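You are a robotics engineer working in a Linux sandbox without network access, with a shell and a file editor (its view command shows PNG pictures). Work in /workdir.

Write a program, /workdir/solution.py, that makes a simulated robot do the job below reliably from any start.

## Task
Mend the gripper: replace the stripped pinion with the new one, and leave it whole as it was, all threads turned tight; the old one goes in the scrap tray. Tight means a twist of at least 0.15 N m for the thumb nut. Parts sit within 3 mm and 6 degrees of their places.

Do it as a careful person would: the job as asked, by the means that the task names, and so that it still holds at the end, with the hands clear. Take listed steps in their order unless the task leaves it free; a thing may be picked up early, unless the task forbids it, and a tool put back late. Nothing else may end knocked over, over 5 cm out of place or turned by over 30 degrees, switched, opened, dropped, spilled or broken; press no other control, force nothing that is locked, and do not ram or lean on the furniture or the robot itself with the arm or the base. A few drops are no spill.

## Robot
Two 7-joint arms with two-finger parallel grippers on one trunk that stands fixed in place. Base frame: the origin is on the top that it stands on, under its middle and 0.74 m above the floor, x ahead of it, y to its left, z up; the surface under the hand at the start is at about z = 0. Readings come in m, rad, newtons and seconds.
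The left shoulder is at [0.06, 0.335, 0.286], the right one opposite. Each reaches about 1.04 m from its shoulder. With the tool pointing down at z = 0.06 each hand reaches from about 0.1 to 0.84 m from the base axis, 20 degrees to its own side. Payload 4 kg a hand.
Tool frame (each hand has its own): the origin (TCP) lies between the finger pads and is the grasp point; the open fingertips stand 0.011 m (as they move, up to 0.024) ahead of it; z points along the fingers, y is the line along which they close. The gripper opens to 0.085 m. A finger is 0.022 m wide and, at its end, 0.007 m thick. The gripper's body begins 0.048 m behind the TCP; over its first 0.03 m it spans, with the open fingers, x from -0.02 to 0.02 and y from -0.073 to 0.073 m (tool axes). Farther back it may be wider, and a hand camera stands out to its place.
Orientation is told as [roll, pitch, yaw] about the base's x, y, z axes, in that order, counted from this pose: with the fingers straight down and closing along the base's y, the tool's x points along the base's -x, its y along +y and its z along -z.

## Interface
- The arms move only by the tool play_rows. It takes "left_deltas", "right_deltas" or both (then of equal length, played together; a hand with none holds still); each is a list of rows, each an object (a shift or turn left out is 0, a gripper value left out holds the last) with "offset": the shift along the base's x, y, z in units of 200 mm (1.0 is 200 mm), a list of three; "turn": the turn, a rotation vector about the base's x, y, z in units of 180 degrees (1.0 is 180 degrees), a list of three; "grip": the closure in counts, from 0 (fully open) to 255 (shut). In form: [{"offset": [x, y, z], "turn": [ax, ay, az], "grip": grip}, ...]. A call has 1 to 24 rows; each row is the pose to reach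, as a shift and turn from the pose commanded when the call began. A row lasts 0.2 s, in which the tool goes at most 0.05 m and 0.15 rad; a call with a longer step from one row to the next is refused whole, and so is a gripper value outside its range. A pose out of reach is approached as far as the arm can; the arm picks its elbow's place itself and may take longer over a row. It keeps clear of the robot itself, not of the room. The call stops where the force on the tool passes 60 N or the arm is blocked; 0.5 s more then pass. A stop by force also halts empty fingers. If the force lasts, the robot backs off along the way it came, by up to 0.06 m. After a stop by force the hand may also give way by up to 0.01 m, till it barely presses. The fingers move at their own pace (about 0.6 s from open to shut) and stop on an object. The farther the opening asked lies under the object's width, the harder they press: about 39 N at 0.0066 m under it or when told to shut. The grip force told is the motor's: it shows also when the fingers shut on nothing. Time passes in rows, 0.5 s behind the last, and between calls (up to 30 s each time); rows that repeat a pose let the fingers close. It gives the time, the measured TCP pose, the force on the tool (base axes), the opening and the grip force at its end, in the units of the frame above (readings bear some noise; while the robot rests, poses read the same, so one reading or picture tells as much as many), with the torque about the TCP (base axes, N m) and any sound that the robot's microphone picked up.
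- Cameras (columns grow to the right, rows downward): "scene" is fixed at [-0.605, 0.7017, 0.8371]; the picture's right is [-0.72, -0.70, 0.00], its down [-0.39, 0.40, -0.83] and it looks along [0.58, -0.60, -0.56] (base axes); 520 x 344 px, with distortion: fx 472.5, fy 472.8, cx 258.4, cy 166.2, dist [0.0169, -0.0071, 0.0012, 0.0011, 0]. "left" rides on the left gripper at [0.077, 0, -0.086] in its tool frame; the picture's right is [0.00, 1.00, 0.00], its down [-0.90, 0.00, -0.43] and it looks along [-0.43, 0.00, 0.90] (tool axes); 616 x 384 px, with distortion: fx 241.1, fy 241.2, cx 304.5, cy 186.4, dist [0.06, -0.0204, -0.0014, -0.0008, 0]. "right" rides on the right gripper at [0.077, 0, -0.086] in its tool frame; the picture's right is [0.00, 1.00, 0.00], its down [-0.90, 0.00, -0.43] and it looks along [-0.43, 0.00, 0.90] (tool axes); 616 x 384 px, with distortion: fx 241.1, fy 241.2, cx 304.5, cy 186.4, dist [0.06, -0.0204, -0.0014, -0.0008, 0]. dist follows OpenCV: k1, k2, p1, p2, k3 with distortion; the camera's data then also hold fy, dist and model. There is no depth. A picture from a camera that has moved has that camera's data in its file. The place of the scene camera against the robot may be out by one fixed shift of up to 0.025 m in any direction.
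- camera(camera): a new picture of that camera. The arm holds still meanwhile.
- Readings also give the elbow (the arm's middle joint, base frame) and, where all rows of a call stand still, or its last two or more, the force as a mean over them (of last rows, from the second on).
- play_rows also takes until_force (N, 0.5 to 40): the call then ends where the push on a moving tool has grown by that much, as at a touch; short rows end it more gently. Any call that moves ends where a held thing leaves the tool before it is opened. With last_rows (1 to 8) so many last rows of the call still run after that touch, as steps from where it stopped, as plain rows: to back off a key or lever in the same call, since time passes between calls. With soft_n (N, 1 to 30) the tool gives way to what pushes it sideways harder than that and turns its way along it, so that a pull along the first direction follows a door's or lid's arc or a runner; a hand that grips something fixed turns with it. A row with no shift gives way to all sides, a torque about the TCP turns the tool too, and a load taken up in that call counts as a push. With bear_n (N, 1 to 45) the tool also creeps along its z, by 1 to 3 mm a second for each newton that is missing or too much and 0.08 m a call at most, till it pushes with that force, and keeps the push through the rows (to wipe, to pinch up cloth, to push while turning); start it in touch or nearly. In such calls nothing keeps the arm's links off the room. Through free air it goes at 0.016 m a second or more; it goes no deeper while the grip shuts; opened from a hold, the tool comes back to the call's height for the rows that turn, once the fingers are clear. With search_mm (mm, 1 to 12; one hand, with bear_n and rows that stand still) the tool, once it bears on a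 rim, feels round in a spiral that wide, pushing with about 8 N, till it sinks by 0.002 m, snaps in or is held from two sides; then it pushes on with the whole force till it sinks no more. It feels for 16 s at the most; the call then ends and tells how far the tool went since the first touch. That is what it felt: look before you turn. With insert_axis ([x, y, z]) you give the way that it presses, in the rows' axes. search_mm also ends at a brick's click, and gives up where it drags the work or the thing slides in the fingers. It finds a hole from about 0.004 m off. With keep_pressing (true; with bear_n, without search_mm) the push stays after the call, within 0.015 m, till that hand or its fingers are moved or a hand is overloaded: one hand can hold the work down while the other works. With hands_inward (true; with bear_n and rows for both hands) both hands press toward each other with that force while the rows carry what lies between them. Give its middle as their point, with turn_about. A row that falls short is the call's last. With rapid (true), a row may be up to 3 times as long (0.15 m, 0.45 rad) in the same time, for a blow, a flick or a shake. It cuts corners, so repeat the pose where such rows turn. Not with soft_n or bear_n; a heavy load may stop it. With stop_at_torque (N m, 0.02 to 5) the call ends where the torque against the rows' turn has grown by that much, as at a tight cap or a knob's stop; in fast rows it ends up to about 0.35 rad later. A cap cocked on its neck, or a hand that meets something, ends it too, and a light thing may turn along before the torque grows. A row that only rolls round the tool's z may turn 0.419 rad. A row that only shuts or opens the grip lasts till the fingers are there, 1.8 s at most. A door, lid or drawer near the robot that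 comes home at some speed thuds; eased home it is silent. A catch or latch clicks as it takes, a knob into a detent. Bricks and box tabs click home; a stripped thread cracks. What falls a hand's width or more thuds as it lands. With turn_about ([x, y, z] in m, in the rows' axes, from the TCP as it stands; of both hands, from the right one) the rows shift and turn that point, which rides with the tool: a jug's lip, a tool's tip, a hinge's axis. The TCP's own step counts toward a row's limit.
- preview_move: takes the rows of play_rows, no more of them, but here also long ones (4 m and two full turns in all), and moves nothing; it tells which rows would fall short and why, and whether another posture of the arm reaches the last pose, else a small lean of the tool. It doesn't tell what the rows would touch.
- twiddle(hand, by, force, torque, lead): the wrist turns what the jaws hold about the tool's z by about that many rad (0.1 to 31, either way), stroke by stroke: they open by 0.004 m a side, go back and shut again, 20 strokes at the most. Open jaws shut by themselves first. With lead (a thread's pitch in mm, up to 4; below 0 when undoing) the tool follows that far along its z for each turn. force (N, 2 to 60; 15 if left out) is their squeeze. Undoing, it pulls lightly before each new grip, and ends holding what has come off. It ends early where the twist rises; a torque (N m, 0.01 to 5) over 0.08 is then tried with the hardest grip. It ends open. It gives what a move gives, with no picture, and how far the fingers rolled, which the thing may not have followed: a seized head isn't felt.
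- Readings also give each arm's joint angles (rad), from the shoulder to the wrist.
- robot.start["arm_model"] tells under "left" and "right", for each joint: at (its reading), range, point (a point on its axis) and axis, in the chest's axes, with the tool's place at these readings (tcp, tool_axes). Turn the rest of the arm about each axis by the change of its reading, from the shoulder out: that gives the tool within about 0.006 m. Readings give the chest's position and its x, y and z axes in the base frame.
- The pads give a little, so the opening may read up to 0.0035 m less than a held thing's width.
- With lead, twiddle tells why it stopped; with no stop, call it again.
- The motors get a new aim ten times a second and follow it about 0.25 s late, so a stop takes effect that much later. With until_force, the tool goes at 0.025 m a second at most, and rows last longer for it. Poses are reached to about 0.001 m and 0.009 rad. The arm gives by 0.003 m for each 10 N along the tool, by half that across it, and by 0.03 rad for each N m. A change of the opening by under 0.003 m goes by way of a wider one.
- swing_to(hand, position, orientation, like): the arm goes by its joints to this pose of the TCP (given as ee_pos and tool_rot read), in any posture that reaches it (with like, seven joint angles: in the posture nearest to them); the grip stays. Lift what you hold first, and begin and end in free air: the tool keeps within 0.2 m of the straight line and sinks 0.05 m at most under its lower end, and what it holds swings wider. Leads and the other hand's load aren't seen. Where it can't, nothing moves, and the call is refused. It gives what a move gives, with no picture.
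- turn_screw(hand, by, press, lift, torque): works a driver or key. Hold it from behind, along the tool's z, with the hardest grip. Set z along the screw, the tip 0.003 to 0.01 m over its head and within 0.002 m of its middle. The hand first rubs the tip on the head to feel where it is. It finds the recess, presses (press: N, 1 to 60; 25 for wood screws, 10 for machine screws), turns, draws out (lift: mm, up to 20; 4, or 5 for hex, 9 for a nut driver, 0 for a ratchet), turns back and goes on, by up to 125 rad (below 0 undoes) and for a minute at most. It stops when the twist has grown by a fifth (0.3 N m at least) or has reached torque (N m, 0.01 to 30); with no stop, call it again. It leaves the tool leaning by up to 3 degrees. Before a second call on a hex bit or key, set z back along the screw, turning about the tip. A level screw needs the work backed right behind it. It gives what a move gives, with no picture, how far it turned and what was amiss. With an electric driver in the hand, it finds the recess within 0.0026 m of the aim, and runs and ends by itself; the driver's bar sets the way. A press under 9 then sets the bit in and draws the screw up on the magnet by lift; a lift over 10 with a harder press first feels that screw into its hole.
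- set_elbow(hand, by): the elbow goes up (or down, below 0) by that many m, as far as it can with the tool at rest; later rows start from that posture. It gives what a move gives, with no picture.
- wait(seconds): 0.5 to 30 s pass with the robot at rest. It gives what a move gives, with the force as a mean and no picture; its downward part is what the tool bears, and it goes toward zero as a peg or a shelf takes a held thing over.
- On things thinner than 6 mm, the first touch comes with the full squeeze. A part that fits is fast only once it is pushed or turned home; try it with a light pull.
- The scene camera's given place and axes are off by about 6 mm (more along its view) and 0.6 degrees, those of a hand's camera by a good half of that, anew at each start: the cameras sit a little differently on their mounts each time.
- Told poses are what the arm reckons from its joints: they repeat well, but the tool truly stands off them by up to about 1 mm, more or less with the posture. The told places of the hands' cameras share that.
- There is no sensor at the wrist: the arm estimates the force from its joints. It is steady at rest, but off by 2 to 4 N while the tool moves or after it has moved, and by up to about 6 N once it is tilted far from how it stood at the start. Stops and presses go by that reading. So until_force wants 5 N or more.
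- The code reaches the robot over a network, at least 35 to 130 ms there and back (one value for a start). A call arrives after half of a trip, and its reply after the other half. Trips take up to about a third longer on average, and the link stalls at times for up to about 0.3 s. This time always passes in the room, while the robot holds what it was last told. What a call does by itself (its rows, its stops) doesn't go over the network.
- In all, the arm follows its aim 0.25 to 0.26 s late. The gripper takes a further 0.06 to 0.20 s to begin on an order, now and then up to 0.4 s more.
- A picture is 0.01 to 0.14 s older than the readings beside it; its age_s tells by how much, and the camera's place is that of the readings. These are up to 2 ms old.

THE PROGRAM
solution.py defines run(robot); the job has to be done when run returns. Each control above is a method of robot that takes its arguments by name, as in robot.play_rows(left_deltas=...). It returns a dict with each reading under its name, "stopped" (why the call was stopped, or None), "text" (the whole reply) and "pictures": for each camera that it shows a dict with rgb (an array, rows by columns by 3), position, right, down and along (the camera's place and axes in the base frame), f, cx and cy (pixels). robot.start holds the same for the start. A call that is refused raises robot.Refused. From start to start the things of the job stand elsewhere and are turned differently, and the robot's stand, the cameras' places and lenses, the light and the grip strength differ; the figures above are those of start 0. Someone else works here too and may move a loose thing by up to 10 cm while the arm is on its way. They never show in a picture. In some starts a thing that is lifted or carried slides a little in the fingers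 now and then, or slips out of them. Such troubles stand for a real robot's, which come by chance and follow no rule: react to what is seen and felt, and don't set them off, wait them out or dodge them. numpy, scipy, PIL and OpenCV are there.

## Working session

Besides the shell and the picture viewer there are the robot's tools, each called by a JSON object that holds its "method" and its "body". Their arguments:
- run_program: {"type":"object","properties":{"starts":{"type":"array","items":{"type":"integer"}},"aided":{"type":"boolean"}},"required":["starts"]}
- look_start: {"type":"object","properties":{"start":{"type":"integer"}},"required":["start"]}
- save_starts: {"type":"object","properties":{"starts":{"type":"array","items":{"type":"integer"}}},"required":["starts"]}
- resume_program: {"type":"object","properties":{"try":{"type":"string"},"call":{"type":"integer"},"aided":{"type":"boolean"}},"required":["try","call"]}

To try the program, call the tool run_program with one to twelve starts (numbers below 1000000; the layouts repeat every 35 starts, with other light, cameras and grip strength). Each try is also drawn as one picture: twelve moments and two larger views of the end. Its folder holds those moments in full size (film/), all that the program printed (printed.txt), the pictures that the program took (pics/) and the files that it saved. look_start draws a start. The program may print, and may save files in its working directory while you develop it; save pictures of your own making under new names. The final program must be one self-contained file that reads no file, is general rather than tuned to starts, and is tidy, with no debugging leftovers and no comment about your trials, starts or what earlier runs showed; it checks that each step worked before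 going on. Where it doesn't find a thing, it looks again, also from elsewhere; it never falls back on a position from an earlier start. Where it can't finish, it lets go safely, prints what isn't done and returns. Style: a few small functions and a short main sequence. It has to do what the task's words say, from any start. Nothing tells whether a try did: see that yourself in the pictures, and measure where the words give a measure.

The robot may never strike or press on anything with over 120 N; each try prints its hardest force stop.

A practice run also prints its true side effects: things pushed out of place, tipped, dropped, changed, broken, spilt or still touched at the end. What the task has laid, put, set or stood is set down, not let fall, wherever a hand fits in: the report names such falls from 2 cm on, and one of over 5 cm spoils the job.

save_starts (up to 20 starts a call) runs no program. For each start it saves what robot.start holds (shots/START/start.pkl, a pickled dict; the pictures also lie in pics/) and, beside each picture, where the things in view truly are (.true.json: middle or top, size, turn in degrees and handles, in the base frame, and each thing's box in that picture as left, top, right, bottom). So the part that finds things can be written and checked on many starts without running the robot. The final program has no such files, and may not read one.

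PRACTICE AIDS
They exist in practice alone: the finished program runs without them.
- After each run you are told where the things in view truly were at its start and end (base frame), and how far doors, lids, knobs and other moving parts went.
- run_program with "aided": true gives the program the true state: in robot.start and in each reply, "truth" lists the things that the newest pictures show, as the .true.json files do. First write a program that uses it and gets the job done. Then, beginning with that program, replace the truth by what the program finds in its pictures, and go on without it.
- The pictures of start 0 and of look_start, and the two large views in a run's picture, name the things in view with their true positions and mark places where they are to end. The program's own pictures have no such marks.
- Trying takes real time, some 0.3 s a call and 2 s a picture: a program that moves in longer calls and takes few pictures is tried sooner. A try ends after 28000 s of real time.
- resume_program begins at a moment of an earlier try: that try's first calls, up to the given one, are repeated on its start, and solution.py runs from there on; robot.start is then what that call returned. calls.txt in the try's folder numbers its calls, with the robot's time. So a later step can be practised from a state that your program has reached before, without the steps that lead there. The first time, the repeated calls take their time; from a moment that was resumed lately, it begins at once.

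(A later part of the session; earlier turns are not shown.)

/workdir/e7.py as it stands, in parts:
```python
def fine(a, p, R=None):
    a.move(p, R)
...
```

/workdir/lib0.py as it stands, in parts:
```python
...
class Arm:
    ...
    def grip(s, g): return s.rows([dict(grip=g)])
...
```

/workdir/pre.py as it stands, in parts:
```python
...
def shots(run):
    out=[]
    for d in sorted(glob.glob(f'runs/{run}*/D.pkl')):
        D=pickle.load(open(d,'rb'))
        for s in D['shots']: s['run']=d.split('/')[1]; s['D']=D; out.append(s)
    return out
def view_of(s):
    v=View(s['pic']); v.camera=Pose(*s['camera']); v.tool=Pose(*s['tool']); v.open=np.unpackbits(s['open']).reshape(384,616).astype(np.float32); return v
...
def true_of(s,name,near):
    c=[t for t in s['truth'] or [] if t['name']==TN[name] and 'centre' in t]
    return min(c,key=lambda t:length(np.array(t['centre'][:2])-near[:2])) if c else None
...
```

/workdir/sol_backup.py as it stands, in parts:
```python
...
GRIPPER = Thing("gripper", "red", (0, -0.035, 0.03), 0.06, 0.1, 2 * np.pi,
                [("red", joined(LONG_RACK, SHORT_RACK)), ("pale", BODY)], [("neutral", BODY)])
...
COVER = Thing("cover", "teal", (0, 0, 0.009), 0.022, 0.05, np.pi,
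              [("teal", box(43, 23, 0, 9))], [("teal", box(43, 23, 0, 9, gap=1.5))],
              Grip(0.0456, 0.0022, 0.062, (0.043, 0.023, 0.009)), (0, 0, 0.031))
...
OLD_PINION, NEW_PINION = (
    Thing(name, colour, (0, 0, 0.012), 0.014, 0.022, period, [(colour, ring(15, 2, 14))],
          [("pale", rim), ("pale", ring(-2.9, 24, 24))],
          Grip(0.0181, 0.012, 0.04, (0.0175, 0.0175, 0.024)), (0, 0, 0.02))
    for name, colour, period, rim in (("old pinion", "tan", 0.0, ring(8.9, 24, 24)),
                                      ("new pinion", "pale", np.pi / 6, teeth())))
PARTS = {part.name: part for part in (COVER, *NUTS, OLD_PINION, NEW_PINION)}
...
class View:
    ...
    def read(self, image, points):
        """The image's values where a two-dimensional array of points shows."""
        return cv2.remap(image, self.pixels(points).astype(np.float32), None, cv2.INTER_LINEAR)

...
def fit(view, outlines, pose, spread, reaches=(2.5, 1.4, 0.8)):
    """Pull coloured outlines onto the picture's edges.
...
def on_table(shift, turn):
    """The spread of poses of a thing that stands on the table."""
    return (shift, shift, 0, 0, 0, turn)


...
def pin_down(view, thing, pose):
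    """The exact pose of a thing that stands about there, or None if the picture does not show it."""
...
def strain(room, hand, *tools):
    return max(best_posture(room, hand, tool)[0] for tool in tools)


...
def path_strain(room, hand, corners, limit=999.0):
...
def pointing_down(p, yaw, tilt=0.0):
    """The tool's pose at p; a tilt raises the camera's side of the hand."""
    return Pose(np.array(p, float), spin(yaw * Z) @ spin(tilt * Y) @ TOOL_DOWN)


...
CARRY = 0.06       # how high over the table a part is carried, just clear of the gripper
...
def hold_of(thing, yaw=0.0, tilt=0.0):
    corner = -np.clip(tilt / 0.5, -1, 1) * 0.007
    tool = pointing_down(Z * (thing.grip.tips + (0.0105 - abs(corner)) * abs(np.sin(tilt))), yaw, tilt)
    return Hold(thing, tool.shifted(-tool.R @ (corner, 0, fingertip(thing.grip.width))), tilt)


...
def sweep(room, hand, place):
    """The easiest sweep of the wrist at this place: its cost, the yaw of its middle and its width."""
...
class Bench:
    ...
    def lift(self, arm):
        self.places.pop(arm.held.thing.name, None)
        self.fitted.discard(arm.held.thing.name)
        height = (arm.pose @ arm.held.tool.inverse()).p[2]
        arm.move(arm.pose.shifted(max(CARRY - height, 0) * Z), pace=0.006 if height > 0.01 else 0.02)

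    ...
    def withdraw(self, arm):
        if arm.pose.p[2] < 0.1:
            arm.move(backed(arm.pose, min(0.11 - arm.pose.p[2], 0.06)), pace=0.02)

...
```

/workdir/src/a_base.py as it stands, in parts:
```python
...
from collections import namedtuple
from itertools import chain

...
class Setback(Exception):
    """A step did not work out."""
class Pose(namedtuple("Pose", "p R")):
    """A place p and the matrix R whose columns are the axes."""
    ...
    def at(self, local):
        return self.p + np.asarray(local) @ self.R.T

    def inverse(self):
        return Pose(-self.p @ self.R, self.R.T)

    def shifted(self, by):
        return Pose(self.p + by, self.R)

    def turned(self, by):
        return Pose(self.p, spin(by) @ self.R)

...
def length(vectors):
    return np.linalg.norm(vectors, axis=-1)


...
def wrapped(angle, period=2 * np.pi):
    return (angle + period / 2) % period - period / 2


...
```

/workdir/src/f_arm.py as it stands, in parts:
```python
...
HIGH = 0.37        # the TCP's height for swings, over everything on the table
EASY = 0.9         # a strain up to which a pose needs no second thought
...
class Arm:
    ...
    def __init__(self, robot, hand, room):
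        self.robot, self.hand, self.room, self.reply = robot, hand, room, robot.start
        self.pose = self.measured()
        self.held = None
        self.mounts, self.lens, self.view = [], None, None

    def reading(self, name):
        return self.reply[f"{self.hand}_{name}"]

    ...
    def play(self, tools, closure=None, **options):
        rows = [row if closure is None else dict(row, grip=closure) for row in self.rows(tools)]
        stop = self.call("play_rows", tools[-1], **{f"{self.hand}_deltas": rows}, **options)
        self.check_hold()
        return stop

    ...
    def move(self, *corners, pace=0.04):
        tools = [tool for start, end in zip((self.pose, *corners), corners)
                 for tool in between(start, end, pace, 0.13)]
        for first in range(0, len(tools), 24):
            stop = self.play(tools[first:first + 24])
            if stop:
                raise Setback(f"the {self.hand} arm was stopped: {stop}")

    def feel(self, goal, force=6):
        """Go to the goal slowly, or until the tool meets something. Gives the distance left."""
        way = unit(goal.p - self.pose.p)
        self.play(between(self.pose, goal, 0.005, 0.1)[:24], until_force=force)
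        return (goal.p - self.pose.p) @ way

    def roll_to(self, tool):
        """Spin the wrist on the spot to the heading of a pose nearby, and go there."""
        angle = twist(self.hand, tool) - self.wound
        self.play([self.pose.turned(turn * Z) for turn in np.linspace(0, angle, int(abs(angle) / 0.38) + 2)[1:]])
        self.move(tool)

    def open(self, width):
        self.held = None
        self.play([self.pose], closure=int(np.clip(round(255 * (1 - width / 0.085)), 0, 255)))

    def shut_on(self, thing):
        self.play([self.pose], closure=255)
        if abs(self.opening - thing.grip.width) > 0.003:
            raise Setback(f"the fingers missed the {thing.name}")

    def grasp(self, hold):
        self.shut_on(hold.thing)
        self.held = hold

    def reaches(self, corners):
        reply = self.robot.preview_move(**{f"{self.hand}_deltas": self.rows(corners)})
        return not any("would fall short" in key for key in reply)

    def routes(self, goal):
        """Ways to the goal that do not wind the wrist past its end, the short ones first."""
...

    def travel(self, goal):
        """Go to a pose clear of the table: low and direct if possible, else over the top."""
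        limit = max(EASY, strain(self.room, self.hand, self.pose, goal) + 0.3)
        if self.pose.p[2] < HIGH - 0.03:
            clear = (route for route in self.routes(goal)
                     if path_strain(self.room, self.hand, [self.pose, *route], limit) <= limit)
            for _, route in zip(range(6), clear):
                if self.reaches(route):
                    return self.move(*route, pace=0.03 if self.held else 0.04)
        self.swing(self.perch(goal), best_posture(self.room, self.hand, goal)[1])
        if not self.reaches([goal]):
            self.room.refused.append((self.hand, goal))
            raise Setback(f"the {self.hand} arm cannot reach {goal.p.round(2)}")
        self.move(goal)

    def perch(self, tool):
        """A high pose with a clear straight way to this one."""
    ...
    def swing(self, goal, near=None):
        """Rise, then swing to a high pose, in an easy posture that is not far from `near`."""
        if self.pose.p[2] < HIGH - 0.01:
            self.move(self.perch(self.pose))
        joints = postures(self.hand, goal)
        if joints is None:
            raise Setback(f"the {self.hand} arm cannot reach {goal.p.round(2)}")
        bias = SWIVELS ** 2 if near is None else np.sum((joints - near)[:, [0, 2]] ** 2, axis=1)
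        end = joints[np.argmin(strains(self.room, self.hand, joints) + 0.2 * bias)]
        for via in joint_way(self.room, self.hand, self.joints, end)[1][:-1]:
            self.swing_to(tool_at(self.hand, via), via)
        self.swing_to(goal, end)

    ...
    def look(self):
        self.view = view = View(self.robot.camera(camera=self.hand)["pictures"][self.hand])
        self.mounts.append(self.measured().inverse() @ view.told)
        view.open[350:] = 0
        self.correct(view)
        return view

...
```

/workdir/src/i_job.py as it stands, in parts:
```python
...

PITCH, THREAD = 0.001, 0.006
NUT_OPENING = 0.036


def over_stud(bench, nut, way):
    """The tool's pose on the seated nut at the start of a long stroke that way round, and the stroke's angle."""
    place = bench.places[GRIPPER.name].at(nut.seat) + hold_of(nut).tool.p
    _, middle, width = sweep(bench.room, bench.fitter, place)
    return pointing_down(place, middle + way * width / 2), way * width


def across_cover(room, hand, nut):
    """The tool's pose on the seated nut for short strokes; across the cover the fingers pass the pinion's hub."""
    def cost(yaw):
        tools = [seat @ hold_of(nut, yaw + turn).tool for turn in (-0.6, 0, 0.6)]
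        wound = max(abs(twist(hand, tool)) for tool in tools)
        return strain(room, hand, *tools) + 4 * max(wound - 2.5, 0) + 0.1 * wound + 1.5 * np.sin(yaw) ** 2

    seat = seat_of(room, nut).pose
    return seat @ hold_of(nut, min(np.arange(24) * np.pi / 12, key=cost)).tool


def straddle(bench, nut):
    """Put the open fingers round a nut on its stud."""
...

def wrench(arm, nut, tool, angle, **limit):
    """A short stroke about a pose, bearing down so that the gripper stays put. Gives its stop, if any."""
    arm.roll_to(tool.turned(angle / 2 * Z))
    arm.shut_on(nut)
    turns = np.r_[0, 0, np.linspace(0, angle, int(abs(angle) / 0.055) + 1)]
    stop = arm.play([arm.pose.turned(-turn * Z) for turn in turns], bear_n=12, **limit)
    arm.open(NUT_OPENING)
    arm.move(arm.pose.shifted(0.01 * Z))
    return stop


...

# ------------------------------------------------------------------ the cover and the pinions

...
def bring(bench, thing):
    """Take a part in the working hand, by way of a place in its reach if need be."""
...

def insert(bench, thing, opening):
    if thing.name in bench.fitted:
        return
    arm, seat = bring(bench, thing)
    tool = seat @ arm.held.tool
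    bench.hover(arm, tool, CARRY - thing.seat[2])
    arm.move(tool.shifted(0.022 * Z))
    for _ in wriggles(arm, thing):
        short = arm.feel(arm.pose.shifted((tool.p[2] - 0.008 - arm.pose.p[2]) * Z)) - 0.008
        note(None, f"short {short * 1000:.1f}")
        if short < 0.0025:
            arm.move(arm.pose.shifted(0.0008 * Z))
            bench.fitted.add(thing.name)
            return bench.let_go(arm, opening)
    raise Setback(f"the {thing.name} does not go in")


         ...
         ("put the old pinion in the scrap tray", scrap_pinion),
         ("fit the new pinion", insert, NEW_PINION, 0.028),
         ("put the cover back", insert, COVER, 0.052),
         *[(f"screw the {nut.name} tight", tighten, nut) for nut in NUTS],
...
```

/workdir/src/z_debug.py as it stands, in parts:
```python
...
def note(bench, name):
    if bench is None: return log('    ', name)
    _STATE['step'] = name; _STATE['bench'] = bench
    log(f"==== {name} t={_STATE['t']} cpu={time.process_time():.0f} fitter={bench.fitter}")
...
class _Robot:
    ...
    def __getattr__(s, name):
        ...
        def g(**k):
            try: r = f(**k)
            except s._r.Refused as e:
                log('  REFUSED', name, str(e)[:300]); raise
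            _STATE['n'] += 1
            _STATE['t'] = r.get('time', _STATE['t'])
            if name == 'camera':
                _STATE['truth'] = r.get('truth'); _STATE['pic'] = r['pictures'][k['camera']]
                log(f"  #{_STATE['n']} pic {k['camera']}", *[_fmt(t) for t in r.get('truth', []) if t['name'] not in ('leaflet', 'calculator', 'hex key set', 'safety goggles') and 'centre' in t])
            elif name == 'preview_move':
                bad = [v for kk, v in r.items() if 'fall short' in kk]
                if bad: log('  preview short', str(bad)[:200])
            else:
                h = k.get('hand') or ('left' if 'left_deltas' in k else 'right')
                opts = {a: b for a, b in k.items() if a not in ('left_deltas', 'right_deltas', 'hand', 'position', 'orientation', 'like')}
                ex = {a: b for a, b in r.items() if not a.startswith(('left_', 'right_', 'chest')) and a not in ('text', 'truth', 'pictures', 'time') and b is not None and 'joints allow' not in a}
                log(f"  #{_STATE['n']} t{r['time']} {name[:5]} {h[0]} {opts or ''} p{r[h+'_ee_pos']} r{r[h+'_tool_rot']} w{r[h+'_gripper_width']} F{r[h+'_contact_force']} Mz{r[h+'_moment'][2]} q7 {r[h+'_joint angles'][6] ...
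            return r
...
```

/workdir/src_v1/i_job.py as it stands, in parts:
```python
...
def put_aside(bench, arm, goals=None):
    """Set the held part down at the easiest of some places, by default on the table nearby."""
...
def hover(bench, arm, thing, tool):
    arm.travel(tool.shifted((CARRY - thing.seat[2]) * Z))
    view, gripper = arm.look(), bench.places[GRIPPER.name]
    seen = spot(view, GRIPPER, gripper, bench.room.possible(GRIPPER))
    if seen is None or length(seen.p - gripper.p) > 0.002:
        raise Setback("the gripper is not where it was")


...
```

```bash
cd /workdir && cp -r src src_v2 && python3 - <<'E'
def sub(p, old, new):
    s=open(p).read(); assert s.count(old)==1,(p,old,s.count(old)); open(p,'w').write(s.replace(old,new))
def between(p, a, b, new):
    s=open(p).read(); i=s.index(a); j=s.index(b,i); open(p,'w').write(s[:i]+new+s[j:])
p='src/i_job.py'
between(p,'def over_stud','def across_cover','''def over_stud(bench, nut, way):
    """The tool's pose on the seated nut at the start of a long stroke that way round, and the stroke's angle."""
    place = bench.places[GRIPPER.name].at(nut.seat) + hold_of(nut).tool.p
    _, middle, width = sweep(bench.room, bench.fitter, place)
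    return pointing_down(place, middle + way * width / 2), width


''')
between(p,'def wrench','# ------------------------------------------------------------------ the cover','''def screwed(tool, angle):
    """A pose carried along the thread by a clockwise turn."""
    return tool.turned(-angle * Z).shifted(-PITCH * angle / (2 * np.pi) * Z)


def wrench(arm, nut, tool, angle, **limit):
    """A slow, hard stroke about a pose. Gives its stop, if any.

    The hand bears down so that the gripper stays put, as hard as the strength of its grip can spare.
    """
    arm.roll_to(tool.turned(angle / 2 * Z))
    arm.shut_on(nut)
    push = np.clip(0.8 * (arm.reading("grip_force") - 24), 1, 14)
    stop = arm.play([screwed(arm.pose, turn) for turn in np.r_[0, 0, np.linspace(0, angle, 21)]], bear_n=push, **limit)
    arm.open(NUT_OPENING)
    arm.move(arm.pose.shifted(0.01 * Z))
    return stop


def run_thread(bench, arm, nut, turns):
    """Spin a loose nut down its whole thread, or up if the turns are negative, in long strokes."""
    way = np.sign(turns)
    tool, width = over_stud(bench, nut, way)
    ends = np.linspace(0, 2 * np.pi * turns, int(2 * np.pi * abs(turns) / width) + 2)
    for start, end in zip(ends, ends[1:]):
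        height = THREAD * (way > 0) - PITCH * start / (2 * np.pi)
        arm.roll_to(tool.shifted(min(height, THREAD) * Z))
        arm.shut_on(nut)
        arm.move(*[screwed(arm.pose, turn) for turn in np.linspace(0, end - start, 25)[1:]])
        arm.open(NUT_OPENING)


def unscrew(bench, nut):
    if nut.name in bench.fitted:
        arm, across = straddle(bench, nut)
        wrench(arm, nut, across, -1.1)
        run_thread(bench, arm, nut, -TURNS - 0.5)
        arm.roll_to(across.shifted(THREAD * Z))
        arm.grasp(hold_of(nut))
        arm.move(across.shifted((THREAD + 0.012) * Z), pace=0.004)
        if not pin_down(arm.look(), GRIPPER, bench.places[GRIPPER.name]):
            arm.move(across.shifted(THREAD * Z), pace=0.004)
            arm.open(NUT_OPENING)
            raise Setback(f"the {nut.name} does not come off")
        bench.lift(arm)
        bench.put_aside(arm)


def check_in_hand(view, hold):
    """Make sure that the picture shows the held part as the fingers took it."""
    pose, view.open[:] = view.tool @ hold.tool.inverse(), 1
    seen, share = fit(view, hold.thing.fine[-1:], pose, on_table(0.005, 0))
    seen, _ = fit(view, hold.thing.fine, seen, on_table(0, hold.thing.period / 2 + 1e-6))
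    note(None, f"in hand {((seen.p - pose.p) @ view.tool.R * 1000).round(1)} {share:.2f} {seen.yaw - pose.yaw:.2f}")
    if length(seen.p - pose.p) > 0.0022 or abs(wrapped(seen.yaw - pose.yaw)) > 0.08:
        raise Setback(f"the {hold.thing.name} has slid in the fingers")


def screw_on(bench, nut):
    """Put the nut on its stud and spin it nearly home."""
    arm, _ = bring(bench, nut)
    tool, _ = over_stud(bench, nut, 1)
    bench.hover(arm, tool, CARRY - nut.seat[2])
    check_in_hand(arm.view, arm.held)
    if arm.feel(tool.shifted((THREAD - 0.003) * Z), force=5) > 0.006:
        raise Setback(f"the {nut.name} does not go on its stud")
    arm.held = None
    bench.fitted.add(nut.name)
    run_thread(bench, arm, nut, TURNS - 0.2)
    bench.withdraw(arm)


def tighten(bench, nut):
    """Turn the nut hard until its resistance has stopped three strokes, since the torque reads noisily."""
    if nut.name not in bench.fitted:
        screw_on(bench, nut)
    arm, tool = straddle(bench, nut)
    stops = 0
    for _ in range(16):
        stops += bool(wrench(arm, nut, tool, 1.1, stop_at_torque=0.3))
        if stops == 3:
            return bench.withdraw(arm)
    raise Setback(f"the {nut.name} does not get tight")


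''')
sub(p,'PITCH, THREAD = 0.001, 0.006\n','PITCH, TURNS = 0.001, 6\nTHREAD = PITCH * TURNS\n')
sub(p,'''def insert(bench, thing, opening):
    if''','''def insert(bench, thing, opening, slack):
    """Fit a part, which counts as in once it is less than `slack` short of its seat."""
    if''')
sub(p,'''    arm.move(tool.shifted(0.022 * Z))
''','''    if thing is NEW_PINION:
        check_in_hand(arm.view, arm.held)
    arm.move(tool.shifted(0.022 * Z))
''')
sub(p,'if short < 0.0025:','if short < slack:')
sub(p,'insert, NEW_PINION, 0.028)','insert, NEW_PINION, 0.028, 0.003)')
sub(p,'insert, COVER, 0.052)','insert, COVER, 0.052, 0.007)')
p='src/f_arm.py'
between(p,'    def travel','        self.swing(self.perch(goal)','''    def go_low(self, goal):
        """Go to a pose without rising much, if there is such a way. Tells whether there was."""
        limit = max(EASY, strain(self.room, self.hand, self.pose, goal) + 0.3)
        clear = (route for route in self.routes(goal)
                 if path_strain(self.room, self.hand, [self.pose, *route], limit) <= limit)
        route = next(filter(self.reaches, islice(clear, 6)), None)
        if route:
            self.trail = [*route[::-1], self.pose]
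            self.move(*route, pace=0.03 if self.held else 0.04)
        return bool(route)

    def retreat(self):
        """Leave a place with no room overhead by the way the arm came. Tells whether it did."""
        trail, self.trail = self.trail, []
        above = self.pose.shifted((HIGH - self.pose.p[2]) * Z)
        if trail and path_strain(self.room, self.hand, [self.pose, above]) > EASY and self.reaches(trail):
            self.move(*trail)
            return True
        return False

    def travel(self, goal):
        """Go to a pose clear of the table: low and direct if possible, else over the top."""
        if self.pose.p[2] < HIGH - 0.03 and (self.go_low(goal) or self.retreat() and self.go_low(goal)):
            return
''')
sub(p,'''        if self.pose.p[2] < HIGH - 0.01:
            self.move(self.perch''','''        self.retreat()
        if self.pose.p[2] < HIGH - 0.01:
            self.move(self.perch''')
sub(p,'''        self.held = None
        self.mounts,''','''        self.held, self.trail = None, []
        self.mounts,''')
sub('src/a_base.py','import chain','import chain, islice')
p='src/z_debug.py'
sub(p,"w{r[h+'_gripper_width']} F","w{r[h+'_gripper_width']} g{r[h+'_grip_force']:.0f} F")
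E
cat > t.py <<'E'
from pre import *
for s in shots('024')+shots('025'):
    if s['held'] and s['held'][0]!='cover' and s['step'][:5] in('fit t','screw'):
        th=PARTS[s['held'][0]]; v=view_of(s); pose=v.tool@Pose(*s['held'][1]).inverse()
        t=true_of(s,th.name,pose.p)
        if not t: continue
        v.open[:]=1
        seen,share=fit(v,th.fine[-1:],pose,on_table(0.005,0))
        s2,sh2=fit(v,th.fine,seen,on_table(0,th.period/2+1e-6))
        tp=np.array(t['centre'])-th.grip.size[2]/2*Z
        print(s['run'][9:],th.name[:3],((tp-pose.p)@v.tool.R*1000).round(0),'|',((seen.p-pose.p)@v.tool.R*1000).round(1)[:2],'%.2f %.0f'%(share,np.degrees(wrapped(s2.yaw-pose.yaw))),end=' ; ')
E
python3 t.py
```

```text
12 new [-1. -0. -1.] | [-0.5  0.2] 0.53 1 ; 12 fir [-0.  0. -1.] | [-1.   0.6] 0.67 0 ; 12 sec [-1. -0. -0.] | [-1.9  0.8] 0.75 0 ; 17 new [ 0.  1. -0.] | [0.3 0.1] 0.92 1 ; 17 fir [ 0.  0. -0.] | [-0.9 -0.3] 0.54 0 ; 17 sec [-1.  0.  0.] | [-1.8  0.7] 0.54 0 ; 2 new [ 0.  0. -1.] | [ 0.1 -0. ] 0.58 -0 ; 2 fir [-0. -0. -1.] | [-0.9 -1.2] 0.67 0 ; 2 sec [ 1. -0. -0.] | [-0.1 -1.1] 0.62 0 ; 20 new [-1.  0. -1.] | [-0.8  0.2] 0.47 -1 ; 20 fir [-0. -0. -1.] | [-1.7  0.9] 0.67 0 ; 20 sec [ 0.  0. -0.] | [-2.2 -0.4] 0.71 0 ; 4 new [-1.  0.  0.] | [ 0. -0.] 0.72 -1 ; 4 fir [ 0. -0. -1.] | [-1.9  0.1] 0.58 0 ; 4 sec [ 1.  1. -0.] | [-1.8  0.4] 0.62 0 ; 7 new [ 1.  0. -1.] | [ 0.6 -0.1] 0.72 -1 ; 7 fir [-0. -0.  0.] | [-0.2 -0.8] 0.62 0 ; 7 sec [ 0. -0.  0.] | [-0.2  1.2] 0.62 0 ; 0 new [ 2.  1. -1.] | [0.1 0.2] 0.72 -9 ; 0 fir [-0.  1. -1.] | [-1.3  0.2] 0.67 0 ; 0 sec [-0.  0. -0.] | [-1.5 -0.1] 0.62 0 ; 1 new [ 1. -0. -1.] | [0.5 0.1] 1.00 1 ; 1 fir [ 1. -1.  0.] | [-1.7 -0.4] 0.58 0 ; 10 new [-0. -0. -1.] | [-0.5 -0.1] 0.86 -1 ; 10 fir [ 0.  0. -1.] | [-1.1 -1.1]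 0.58 0 ; 11 new [ 1.  0. -1.] | [0.1 0.1] 0.83 -0 ; 11 fir [ 1. -0. -0.] | [-1.1  0.5] 0.58 0 ; 11 sec [-0. -1. -0.] | [-1.4 -0.3] 0.71 0 ; 13 new [ 1.  0. -0.] | [1.1 0. ] 0.89 3 ; 13 fir [-1. -0.  0.] | [-2.1  0.4] 0.54 0 ; 13 sec [-1.  0. -1.] | [-2.1 -0.4] 0.71 0 ; 14 new [ 2. -0. -0.] | [1.7 0.1] 0.83 0 ; 14 fir [ 2.  1. -1.] | [-1.1 -0.1] 0.58 0 ; 14 sec [ 1.  0. -1.] | [-1.7  0.3] 0.75 0 ; 5 new [-1.  0. -0.] | [-0.   0.2] 0.61 1 ; 5 fir [-1.  1. -0.] | [-1.9 -0.3] 0.58 0 ; 5 sec [-1.  1. -0.] | [-0.7  1.1] 0.46 0 ; 6 new [ 0. -0. -0.] | [0.5 0.1] 0.64 1 ; 6 fir [-1.  0. -1.] | [-2.2 -0.3] 0.71 0 ; 8 new [-1.  0. -0.] | [ 0.  -0.1] 0.64 -0 ; 8 fir [0. 0. 0.] | [-1.2  0.8] 0.58 0 ; 8 sec [1. 0. 0.] | [0.3 0.8] 0.58 0 ; 9 fir [ 0.  1. -0.] | [-1.7 -0.8] 0.54 0 ; 9 sec [-1.  0. -1.] | [-2.9  0.1] 0.62 0 ; 
```

```bash
cd /workdir && wc -l src/* && cat src/a_base.py src/b_shapes.py src/c_vision.py
```

```text
   77 src/a_base.py
   93 src/b_shapes.py
  199 src/c_vision.py
  116 src/d_room.py
  153 src/e_kin.py
  224 src/f_arm.py
  136 src/g_plan.py
  191 src/h_bench.py
  259 src/i_job.py
   67 src/z_debug.py
 1515 total
"""Replace the stripped pinion of a small rack-and-pinion gripper with the new one.

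Lengths are in metres and angles in radians, in the robot's base frame unless said otherwise.
"""
import copy
from collections import namedtuple
from itertools import chain, islice

import cv2
import numpy as np
from scipy.spatial.transform import Rotation

X, Y, Z = np.eye(3)
TOOL_DOWN = np.diag([-1.0, 1.0, -1.0])


class Setback(Exception):
    """A step did not work out."""


class Pose(namedtuple("Pose", "p R")):
    """A place p and the matrix R whose columns are the axes."""

    def __matmul__(self, other):
        return Pose(self.at(other.p), self.R @ other.R)

    def at(self, local):
        return self.p + np.asarray(local) @ self.R.T

    def inverse(self):
        return Pose(-self.p @ self.R, self.R.T)

    def shifted(self, by):
        return Pose(self.p + by, self.R)

    def turned(self, by):
        return Pose(self.p, spin(by) @ self.R)

    def nudged(self, step):
        return self.shifted(step[:3]).turned(step[3:])

    def towards(self, other, share):
        return self.nudged(share * self.step_to(other))

    def step_to(self, other):
        return np.r_[other.p - self.p, Rotation.from_matrix(other.R @ self.R.T).as_rotvec()]

    @property
    def yaw(self):
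        return np.arctan2(self.R[1, 0] - self.R[0, 1], self.R[0, 0] + self.R[1, 1])


def spin(vector):
    return Rotation.from_rotvec(vector).as_matrix()


def upright(p, yaw=0.0):
    return Pose(np.array(p, float), spin(yaw * Z))


def length(vectors):
    return np.linalg.norm(vectors, axis=-1)


def unit(vectors):
    return vectors / (length(vectors)[..., None] + 1e-12)


def wrapped(angle, period=2 * np.pi):
    return (angle + period / 2) % period - period / 2


def fingertip(opening):
    """How far the fingertips stand ahead of the TCP."""
    return np.sqrt(0.0571 ** 2 - (opening / 2 - 0.0049) ** 2) - 0.0333


# ------------------------------------------------------------------ outlines of the things

# Points along an outline: on the upper and the lower rim of its wall, with the wall's normal.
Outline = namedtuple("Outline", "upper lower normal")


def joined(*outlines):
    return Outline(*map(np.concatenate, zip(*outlines)))


def wall(corners, low, high, gap=2.5):
    """The outline along corners (mm), which run anticlockwise round the material."""
    pieces = []
    for a, b in zip(corners, corners[1:]):
        a, b = np.r_[a, 0.0], np.r_[b, 0.0]
        count = max(1, round(length(b - a) / gap))
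        points = a + (np.arange(count)[:, None] + 0.5) / count * (b - a)
        normals = np.tile(unit(np.cross(b - a, Z)), (count, 1))
        pieces.append(Outline((points + high * Z) / 1000, (points + low * Z) / 1000, normals))
    return joined(*pieces)


def box(x, y, low, high, gap=2.5):
    return wall([(-x, -y), (x, -y), (x, y), (-x, y), (-x, -y)], low, high, gap)


def ring(radius, low, high, count=36):
    """The outline of a cylinder (mm); that of a hole if the radius is negative."""
    angles = np.arange(count) * 2 * np.pi / count
    normals = np.c_[np.cos(angles), np.sin(angles), np.zeros(count)]
    return Outline((radius * normals + high * Z) / 1000, (radius * normals + low * Z) / 1000, normals)


def teeth():
    flanks = []
    for k in range(12):
        corners = np.array([(13.5, -2.0), (17.3, -0.7), (17.3, 0.7), (13.5, 2.0)])
        flanks.append(wall(list(corners @ spin(k * np.pi / 6 * Z)[:2, :2].T), 10, 10, gap=2))
    return joined(*flanks)


def pads(opening):
    """The edges of the finger pads that the hand's camera sees against the background."""
    tip, near, far, pieces = fingertip(opening) + 0.0006, 0.0087, -0.0107, []
    for side in (-1, 1):
        inner, outer = side * opening / 2, side * (opening / 2 + 0.0082)
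        for a, b, normal, count in (
                ((near, inner + side * 0.0025, tip), (near, outer - side * 0.001, tip), Z, 14),
                ((near - 0.004, inner, tip), (far + 0.004, inner, tip), -side * Y, 14),
                ((far, inner, tip - 0.004), (far, inner, tip - 0.033), -side * Y, 24),
                ((near, outer, tip - 0.001), (near, outer, tip - 0.006), side * Y, 8)):
            points = np.linspace(a, b, count)
            pieces.append(Outline(points, points, np.tile(normal, (count, 1))))
    return joined(*pieces)


# The gripper's frame lies on the table under the axle; its racks slide along x and point to -y.
BODY = joined(wall([(-70.2, 25), (-70.2, -50.15), (-58, -50.15)], 0, 20),
              wall([(58, -50.15), (70.2, -50.15), (70.2, 25)], 0, 20),
              wall([(70.2, 26), (70.2, 34.25), (28, 34.25)], 0, 31.3),
              wall([(-28, 34.25), (-70.2, 34.25), (-70.2, 26)], 0, 31.3))
LONG_RACK = wall([(-55, 25), (-55, -48), (-27, -48), (-27, -97), (-17, -97), (-17, -38), (-44.5, -38),
                  (-44.5, 18)], 20, 30, gap=4)
SHORT_RACK = wall([(44.5, -26), (44.5, -38), (17, -38), (17, -97), (27, -97), (27, -48), (55, -48),
                   (55, -18)], 20, 30, gap=4)

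# A part is gripped across `width`, with the fingertips `tips` over its underside and opened to
# `opening` beforehand; it fits in a box of half-lengths size[0], size[1] and of height size[2].
Grip = namedtuple("Grip", "width tips opening size")
# A thing shows as a patch of `colour` of radius `patch` about its point `heart`, lies within
# `radius`, looks the same after a turn by `period`, and has a rough and a fine set of outlines.
# A part also has a grip and a seat in the gripper.
Thing = namedtuple("Thing", "name colour heart patch radius period rough fine grip seat", defaults=(None, None))
GRIPPER = Thing("gripper", "red", (0, -0.035, 0.03), 0.06, 0.1, 2 * np.pi,
                [("red", joined(LONG_RACK, SHORT_RACK)), ("pale", BODY)], [("neutral", BODY)])
TRAY = Thing("scrap tray", "yellow", (0, 0, 0.015), 0.045, 0.085, np.pi,
             [("yellow", box(64, 49, 0, 30, gap=6))], [("yellow", box(64, 49, 0, 30, gap=6))])
COVER = Thing("cover", "teal", (0, 0, 0.009), 0.022, 0.05, np.pi,
              [("teal", box(43, 23, 0, 9))], [("teal", box(43, 23, 0, 9, gap=1.5))],
              Grip(0.0456, 0.0022, 0.062, (0.043, 0.023, 0.009)), (0, 0, 0.031))
NUTS = [Thing(name, "dark", (0, 0, 0.008), 0.011, 0.017, 0.0, [("dark", ring(12, 0, 14))],
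              [("dim", ring(11.7, 14, 14)), ("lit", ring(-2.4, 14, 14, 24))],
              Grip(0.0238, 0.006, 0.042, (0.012, 0.012, 0.014)), (x, 0, 0.04))
        for name, x in (("first thumb nut", -0.027), ("second thumb nut", 0.027))]
OLD_PINION, NEW_PINION = (
    Thing(name, colour, (0, 0, 0.012), 0.014, 0.022, period, [(colour, ring(15, 2, 14))],
          [("pale", rim), ("pale", ring(-2.9, 24, 24))],
          Grip(0.0181, 0.012, 0.04, (0.0175, 0.0175, 0.024)), (0, 0, 0.02))
    for name, colour, period, rim in (("old pinion", "tan", 0.0, ring(8.9, 24, 24)),
                                      ("new pinion", "pale", np.pi / 6, teeth())))
PARTS = {part.name: part for part in (COVER, *NUTS, OLD_PINION, NEW_PINION)}


# ------------------------------------------------------------------ pictures

# Colours once a picture is balanced on the table's blue, and the mixes of red, green and blue
# in which each kind of thing stands out from what lies round it.
COLOURS = {"table": (0.42, 0.655, 0.945), "pale": (1.0, 1.0, 1.0), "red": (0.95, 0.3, 0.23),
           "teal": (0.45, 0.66, 0.8), "yellow": (1.1, 0.88, 0.16), "tan": (0.75, 0.6, 0.33)}
MIXES = {"pale": (1.8, 0, -0.8), "red": (1.3, -1.3, 0), "teal": (0, 9.0, -6.24), "yellow": (0, 1, -1),
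         "tan": (1.2, 0, -1.2), "dark": (-0.6, -0.6, -0.6)}
LOG_MIXES = {"dim": (0, 0, -0.6), "lit": (0.6, 0, 0), "neutral": (0.8, 0, -0.6)}


class View:
    """A picture with its camera, whose pose may be in `doubt` by so many metres."""

    def __init__(self, picture, doubt=0.0):
        axes = np.column_stack([picture[k] for k in ("right", "down", "along")])
        self.told = Pose(np.array(picture["position"], float), Rotation.from_matrix(axes).as_matrix())
        self.camera, self.doubt = self.told, doubt
        self.focal = np.array([picture["f"], picture["fy"]])
        self.centre = np.array([picture["cx"], picture["cy"]])
        self.dist = picture["dist"]
        rgb = np.asarray(picture["rgb"], np.float32)
        blue = rgb[(rgb[..., 2] > 1.5 * rgb[..., 0] + 10) & (rgb[..., 2] > 1.2 * rgb[..., 1])]
        table = np.median(blue, axis=0) if len(blue) > 1500 else np.array([77, 119, 168])
        self.rgb = (rgb * COLOURS["table"] / table).astype(np.float32)
        self.open = np.ones(rgb.shape[:2], np.float32)
        self.labels = self._labels()

    def _labels(self):
        rgb = cv2.GaussianBlur(self.rgb, (0, 0), 0.8)
        total = rgb.sum(2, keepdims=True) + 1e-3
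        apart = [length(rgb / total - np.array(c) / sum(c)) for c in COLOURS.values()]
        return np.where(total[..., 0] < 0.7, len(COLOURS), np.argmin(apart, axis=0))

    def mask(self, colour):
        return (self.labels == [*COLOURS, "dark"].index(colour)).astype(np.float32)

    def mix(self, colour):
        if colour in LOG_MIXES:
            return np.log(self.rgb + 0.04) @ np.float32(LOG_MIXES[colour])
        return self.rgb @ np.float32(MIXES[colour])

    def pixels(self, points):
        local = (points - self.camera.p) @ self.camera.R
        flat = np.clip(local[..., :2] / np.maximum(local[..., 2:], 1e-3), -1.6, 1.6)
        x, y = flat[..., 0], flat[..., 1]
        k1, k2, p1, p2, k3 = self.dist
        r = x * x + y * y
        scale = 1 + r * (k1 + r * (k2 + r * k3))
        bent = np.stack([x * scale + 2 * p1 * x * y + p2 * (r + 2 * x * x),
                         y * scale + 2 * p2 * x * y + p1 * (r + 2 * y * y)], -1)
        return self.centre + self.focal * bent

    def read(self, image, points):
        """The image's values where a two-dimensional array of points shows."""
        return cv2.remap(image, self.pixels(points).astype(np.float32), None, cv2.INTER_LINEAR)

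    def hide(self, points):
        """Leave out the part of the picture that a convex body with these corners covers."""
        cv2.fillConvexPoly(self.open, cv2.convexHull(np.int32(self.pixels(points).round())), 0)

    def pixel_size(self, point):
        return length(point - self.camera.p) / self.focal[0]


def silhouette(view, outline, pose):
    """Of each wall the rim that bounds the thing in this view."""
    facing = np.sum((pose.inverse().at(view.camera.p) - outline.upper) * outline.normal, axis=1) > 0
    return np.where(facing[:, None], outline.lower, outline.upper)


def edge_steps(view, image, outline, pose, reach):
    """A function that gives, for steps away from the pose, how the image drops across each edge."""
    points, normals = silhouette(view, outline, pose) @ pose.R.T, outline.normal @ pose.R.T
    shown = view.read(view.open, (pose.p + points)[None])[0] > 0.99
    points, normals = points[shown], normals[shown] * reach
    image = cv2.GaussianBlur(image, (0, 0), max(0.7, 0.5 * reach / view.pixel_size(pose.p)))

    def drops(steps):
        if len(points) == 0:
            return np.zeros((len(steps), 0))
        turns, places = spin(steps[:, 3:]).transpose(0, 2, 1), pose.p + steps[:, None, :3]
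        inner, outer = (view.read(image, places + (points + side * normals) @ turns) for side in (-1, 1))
        return inner - outer
    return drops


def climb(score, spread, first=160, count=160, rounds=9):
    """The step of highest score, by drawing ever closer samples round the best ones."""
    random = np.random.default_rng(0)
    tries = random.uniform(-1, 1, (first, len(spread))) * spread
    mean = tries[np.argmax(score(tries))]
    scatter = np.diag(spread) * (20 / first) ** (1 / np.count_nonzero(spread))
    for _ in range(rounds):
        tries = mean + random.standard_normal((count, len(scatter))) @ scatter
        best = tries[np.argsort(-score(tries))[:count // 8]]
        mean, scatter = best.mean(0), (best - mean) / np.sqrt(len(best))
    return mean


def fit(view, outlines, pose, spread, reaches=(2.5, 1.4, 0.8)):
    """Pull coloured outlines onto the picture's edges.

    `spread` bounds the shifts and turns to try, and `reaches` are in pixels. Gives the pose and
    the share of the outlines that found an edge.
    """
    spread, first = np.array(spread, float), 2500
    lever = np.mean(length(joined(*[outline for _, outline in outlines]).upper[:, :2]))
    for reach in np.array(reaches) * view.pixel_size(pose.p):
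        edges = [edge_steps(view, view.mix(colour), outline, pose, reach) for colour, outline in outlines]

        def drops(steps):
            return np.hstack([edge(steps) for edge in edges])
        step = climb(lambda steps: drops(steps).sum(1), spread, first)
        pose = pose.nudged(step)
        spread, first = np.minimum(spread, reach / np.repeat([1, lever], 3)), 160
    found = drops(step[None])[0] > 0.12
    return pose, found.sum() / max(len(found), 0.3 * sum(len(o.upper) for _, o in outlines))


def on_table(shift, turn):
    """The spread of poses of a thing that stands on the table."""
    return (shift, shift, 0, 0, 0, turn)


CELL = 0.004
GROUND = np.dstack([*np.meshgrid(np.arange(-0.5, 0.9, CELL), np.arange(-0.9, 0.9, CELL)), np.zeros((450, 350))])


def from_above(view, colour, height=0.0):
    """Where a level plane shows the colour, cell by cell."""
    return view.read(view.mask(colour) * view.open, GROUND + height * Z)


def average(image, inner, outer):
    """The mean of a map over a ring round each cell."""
    span = np.arange(-int(outer / CELL), int(outer / CELL) + 1) * CELL
    away = np.hypot(*np.meshgrid(span, span))
    kernel = ((away >= inner) & (away <= outer)).astype(np.float32)
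    return cv2.filter2D(image, -1, kernel / kernel.sum())


def patches(view, thing, allowed, most=3):
    """The places that look most like the thing, with their strength."""
    colour, table = (from_above(view, c, thing.heart[2]) for c in (thing.colour, "table"))
    rim = thing.radius + 0.003, thing.radius + 0.015
    heat = (average(colour, 0, thing.patch) - average(colour, *rim)) * (0.2 + average(table, *rim)) * allowed
    for _ in range(most):
        place, strength = GROUND.reshape(-1, 3)[heat.argmax()], heat.max()
        if strength < 0.08:
            return
        yield place, strength
        heat[length(GROUND - place) < thing.radius] = 0


def sightings(views, thing, allowed):
    """Poses at which the pictures show the thing, the most convincing first."""
    found = []
    for view in views:
        for place, strength in patches(view, thing, allowed):
            turns = np.arange(0, thing.period, 0.8) if thing.period > 1 else [0.0]
            starts = [upright(place, yaw) @ upright((0, -thing.heart[1], 0)) for yaw in turns]
            spread = on_table(0.4 * thing.patch, 0.45 * (thing.period > 1))
            reach = max(1.5, 0.003 / view.pixel_size(place))
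            pose, share = max((fit(view, thing.rough, start, spread, (reach,)) for start in starts),
                              key=lambda result: result[1])
            if share > 0.6:
                found.append((share * strength / (view.pixel_size(place) + view.doubt), pose))
    support = [sum(w for w, other in found if length(other.p - pose.p) < 0.035) + weight for weight, pose in found]
    return [found[k][1] for k in np.argsort(support)[::-1]]


def top_shows(view, thing, pose):
    """How much of the top of a part at this pose has the part's colour in the picture."""
    points = pose.at(ring(360 * thing.grip.width, 0, 1000 * thing.grip.size[2]).upper)[None]
    shown = view.read(view.open, points)
    return np.sum(shown * view.read(view.mask(thing.colour), points)) / max(shown.sum(), 9)


def pin_down(view, thing, pose):
    """The exact pose of a thing that stands about there, or None if the picture does not show it."""
    turn = min(thing.period / 2, 0.1 if thing.period > 1 else 1)
    pose, share = fit(view, thing.fine, pose, on_table(0.005, turn))
    if share > 0.7 and (not thing.grip or top_shows(view, thing, pose) > 0.4):
        return pose
    return None


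def spot(view, thing, guess, allowed):
    """The thing's pose in a close picture, where it was thought to be or not far from there."""
    pose = pin_down(view, thing, guess)
    if pose is None:
        others = sightings([view], thing, allowed * (length(GROUND - guess.p) < 0.2))
        pose = next(filter(None, (pin_down(view, thing, other) for other in others)), None)
    if pose and thing.period:
        pose = upright(pose.p, guess.yaw + wrapped(pose.yaw - guess.yaw, thing.period))
    return pose
```

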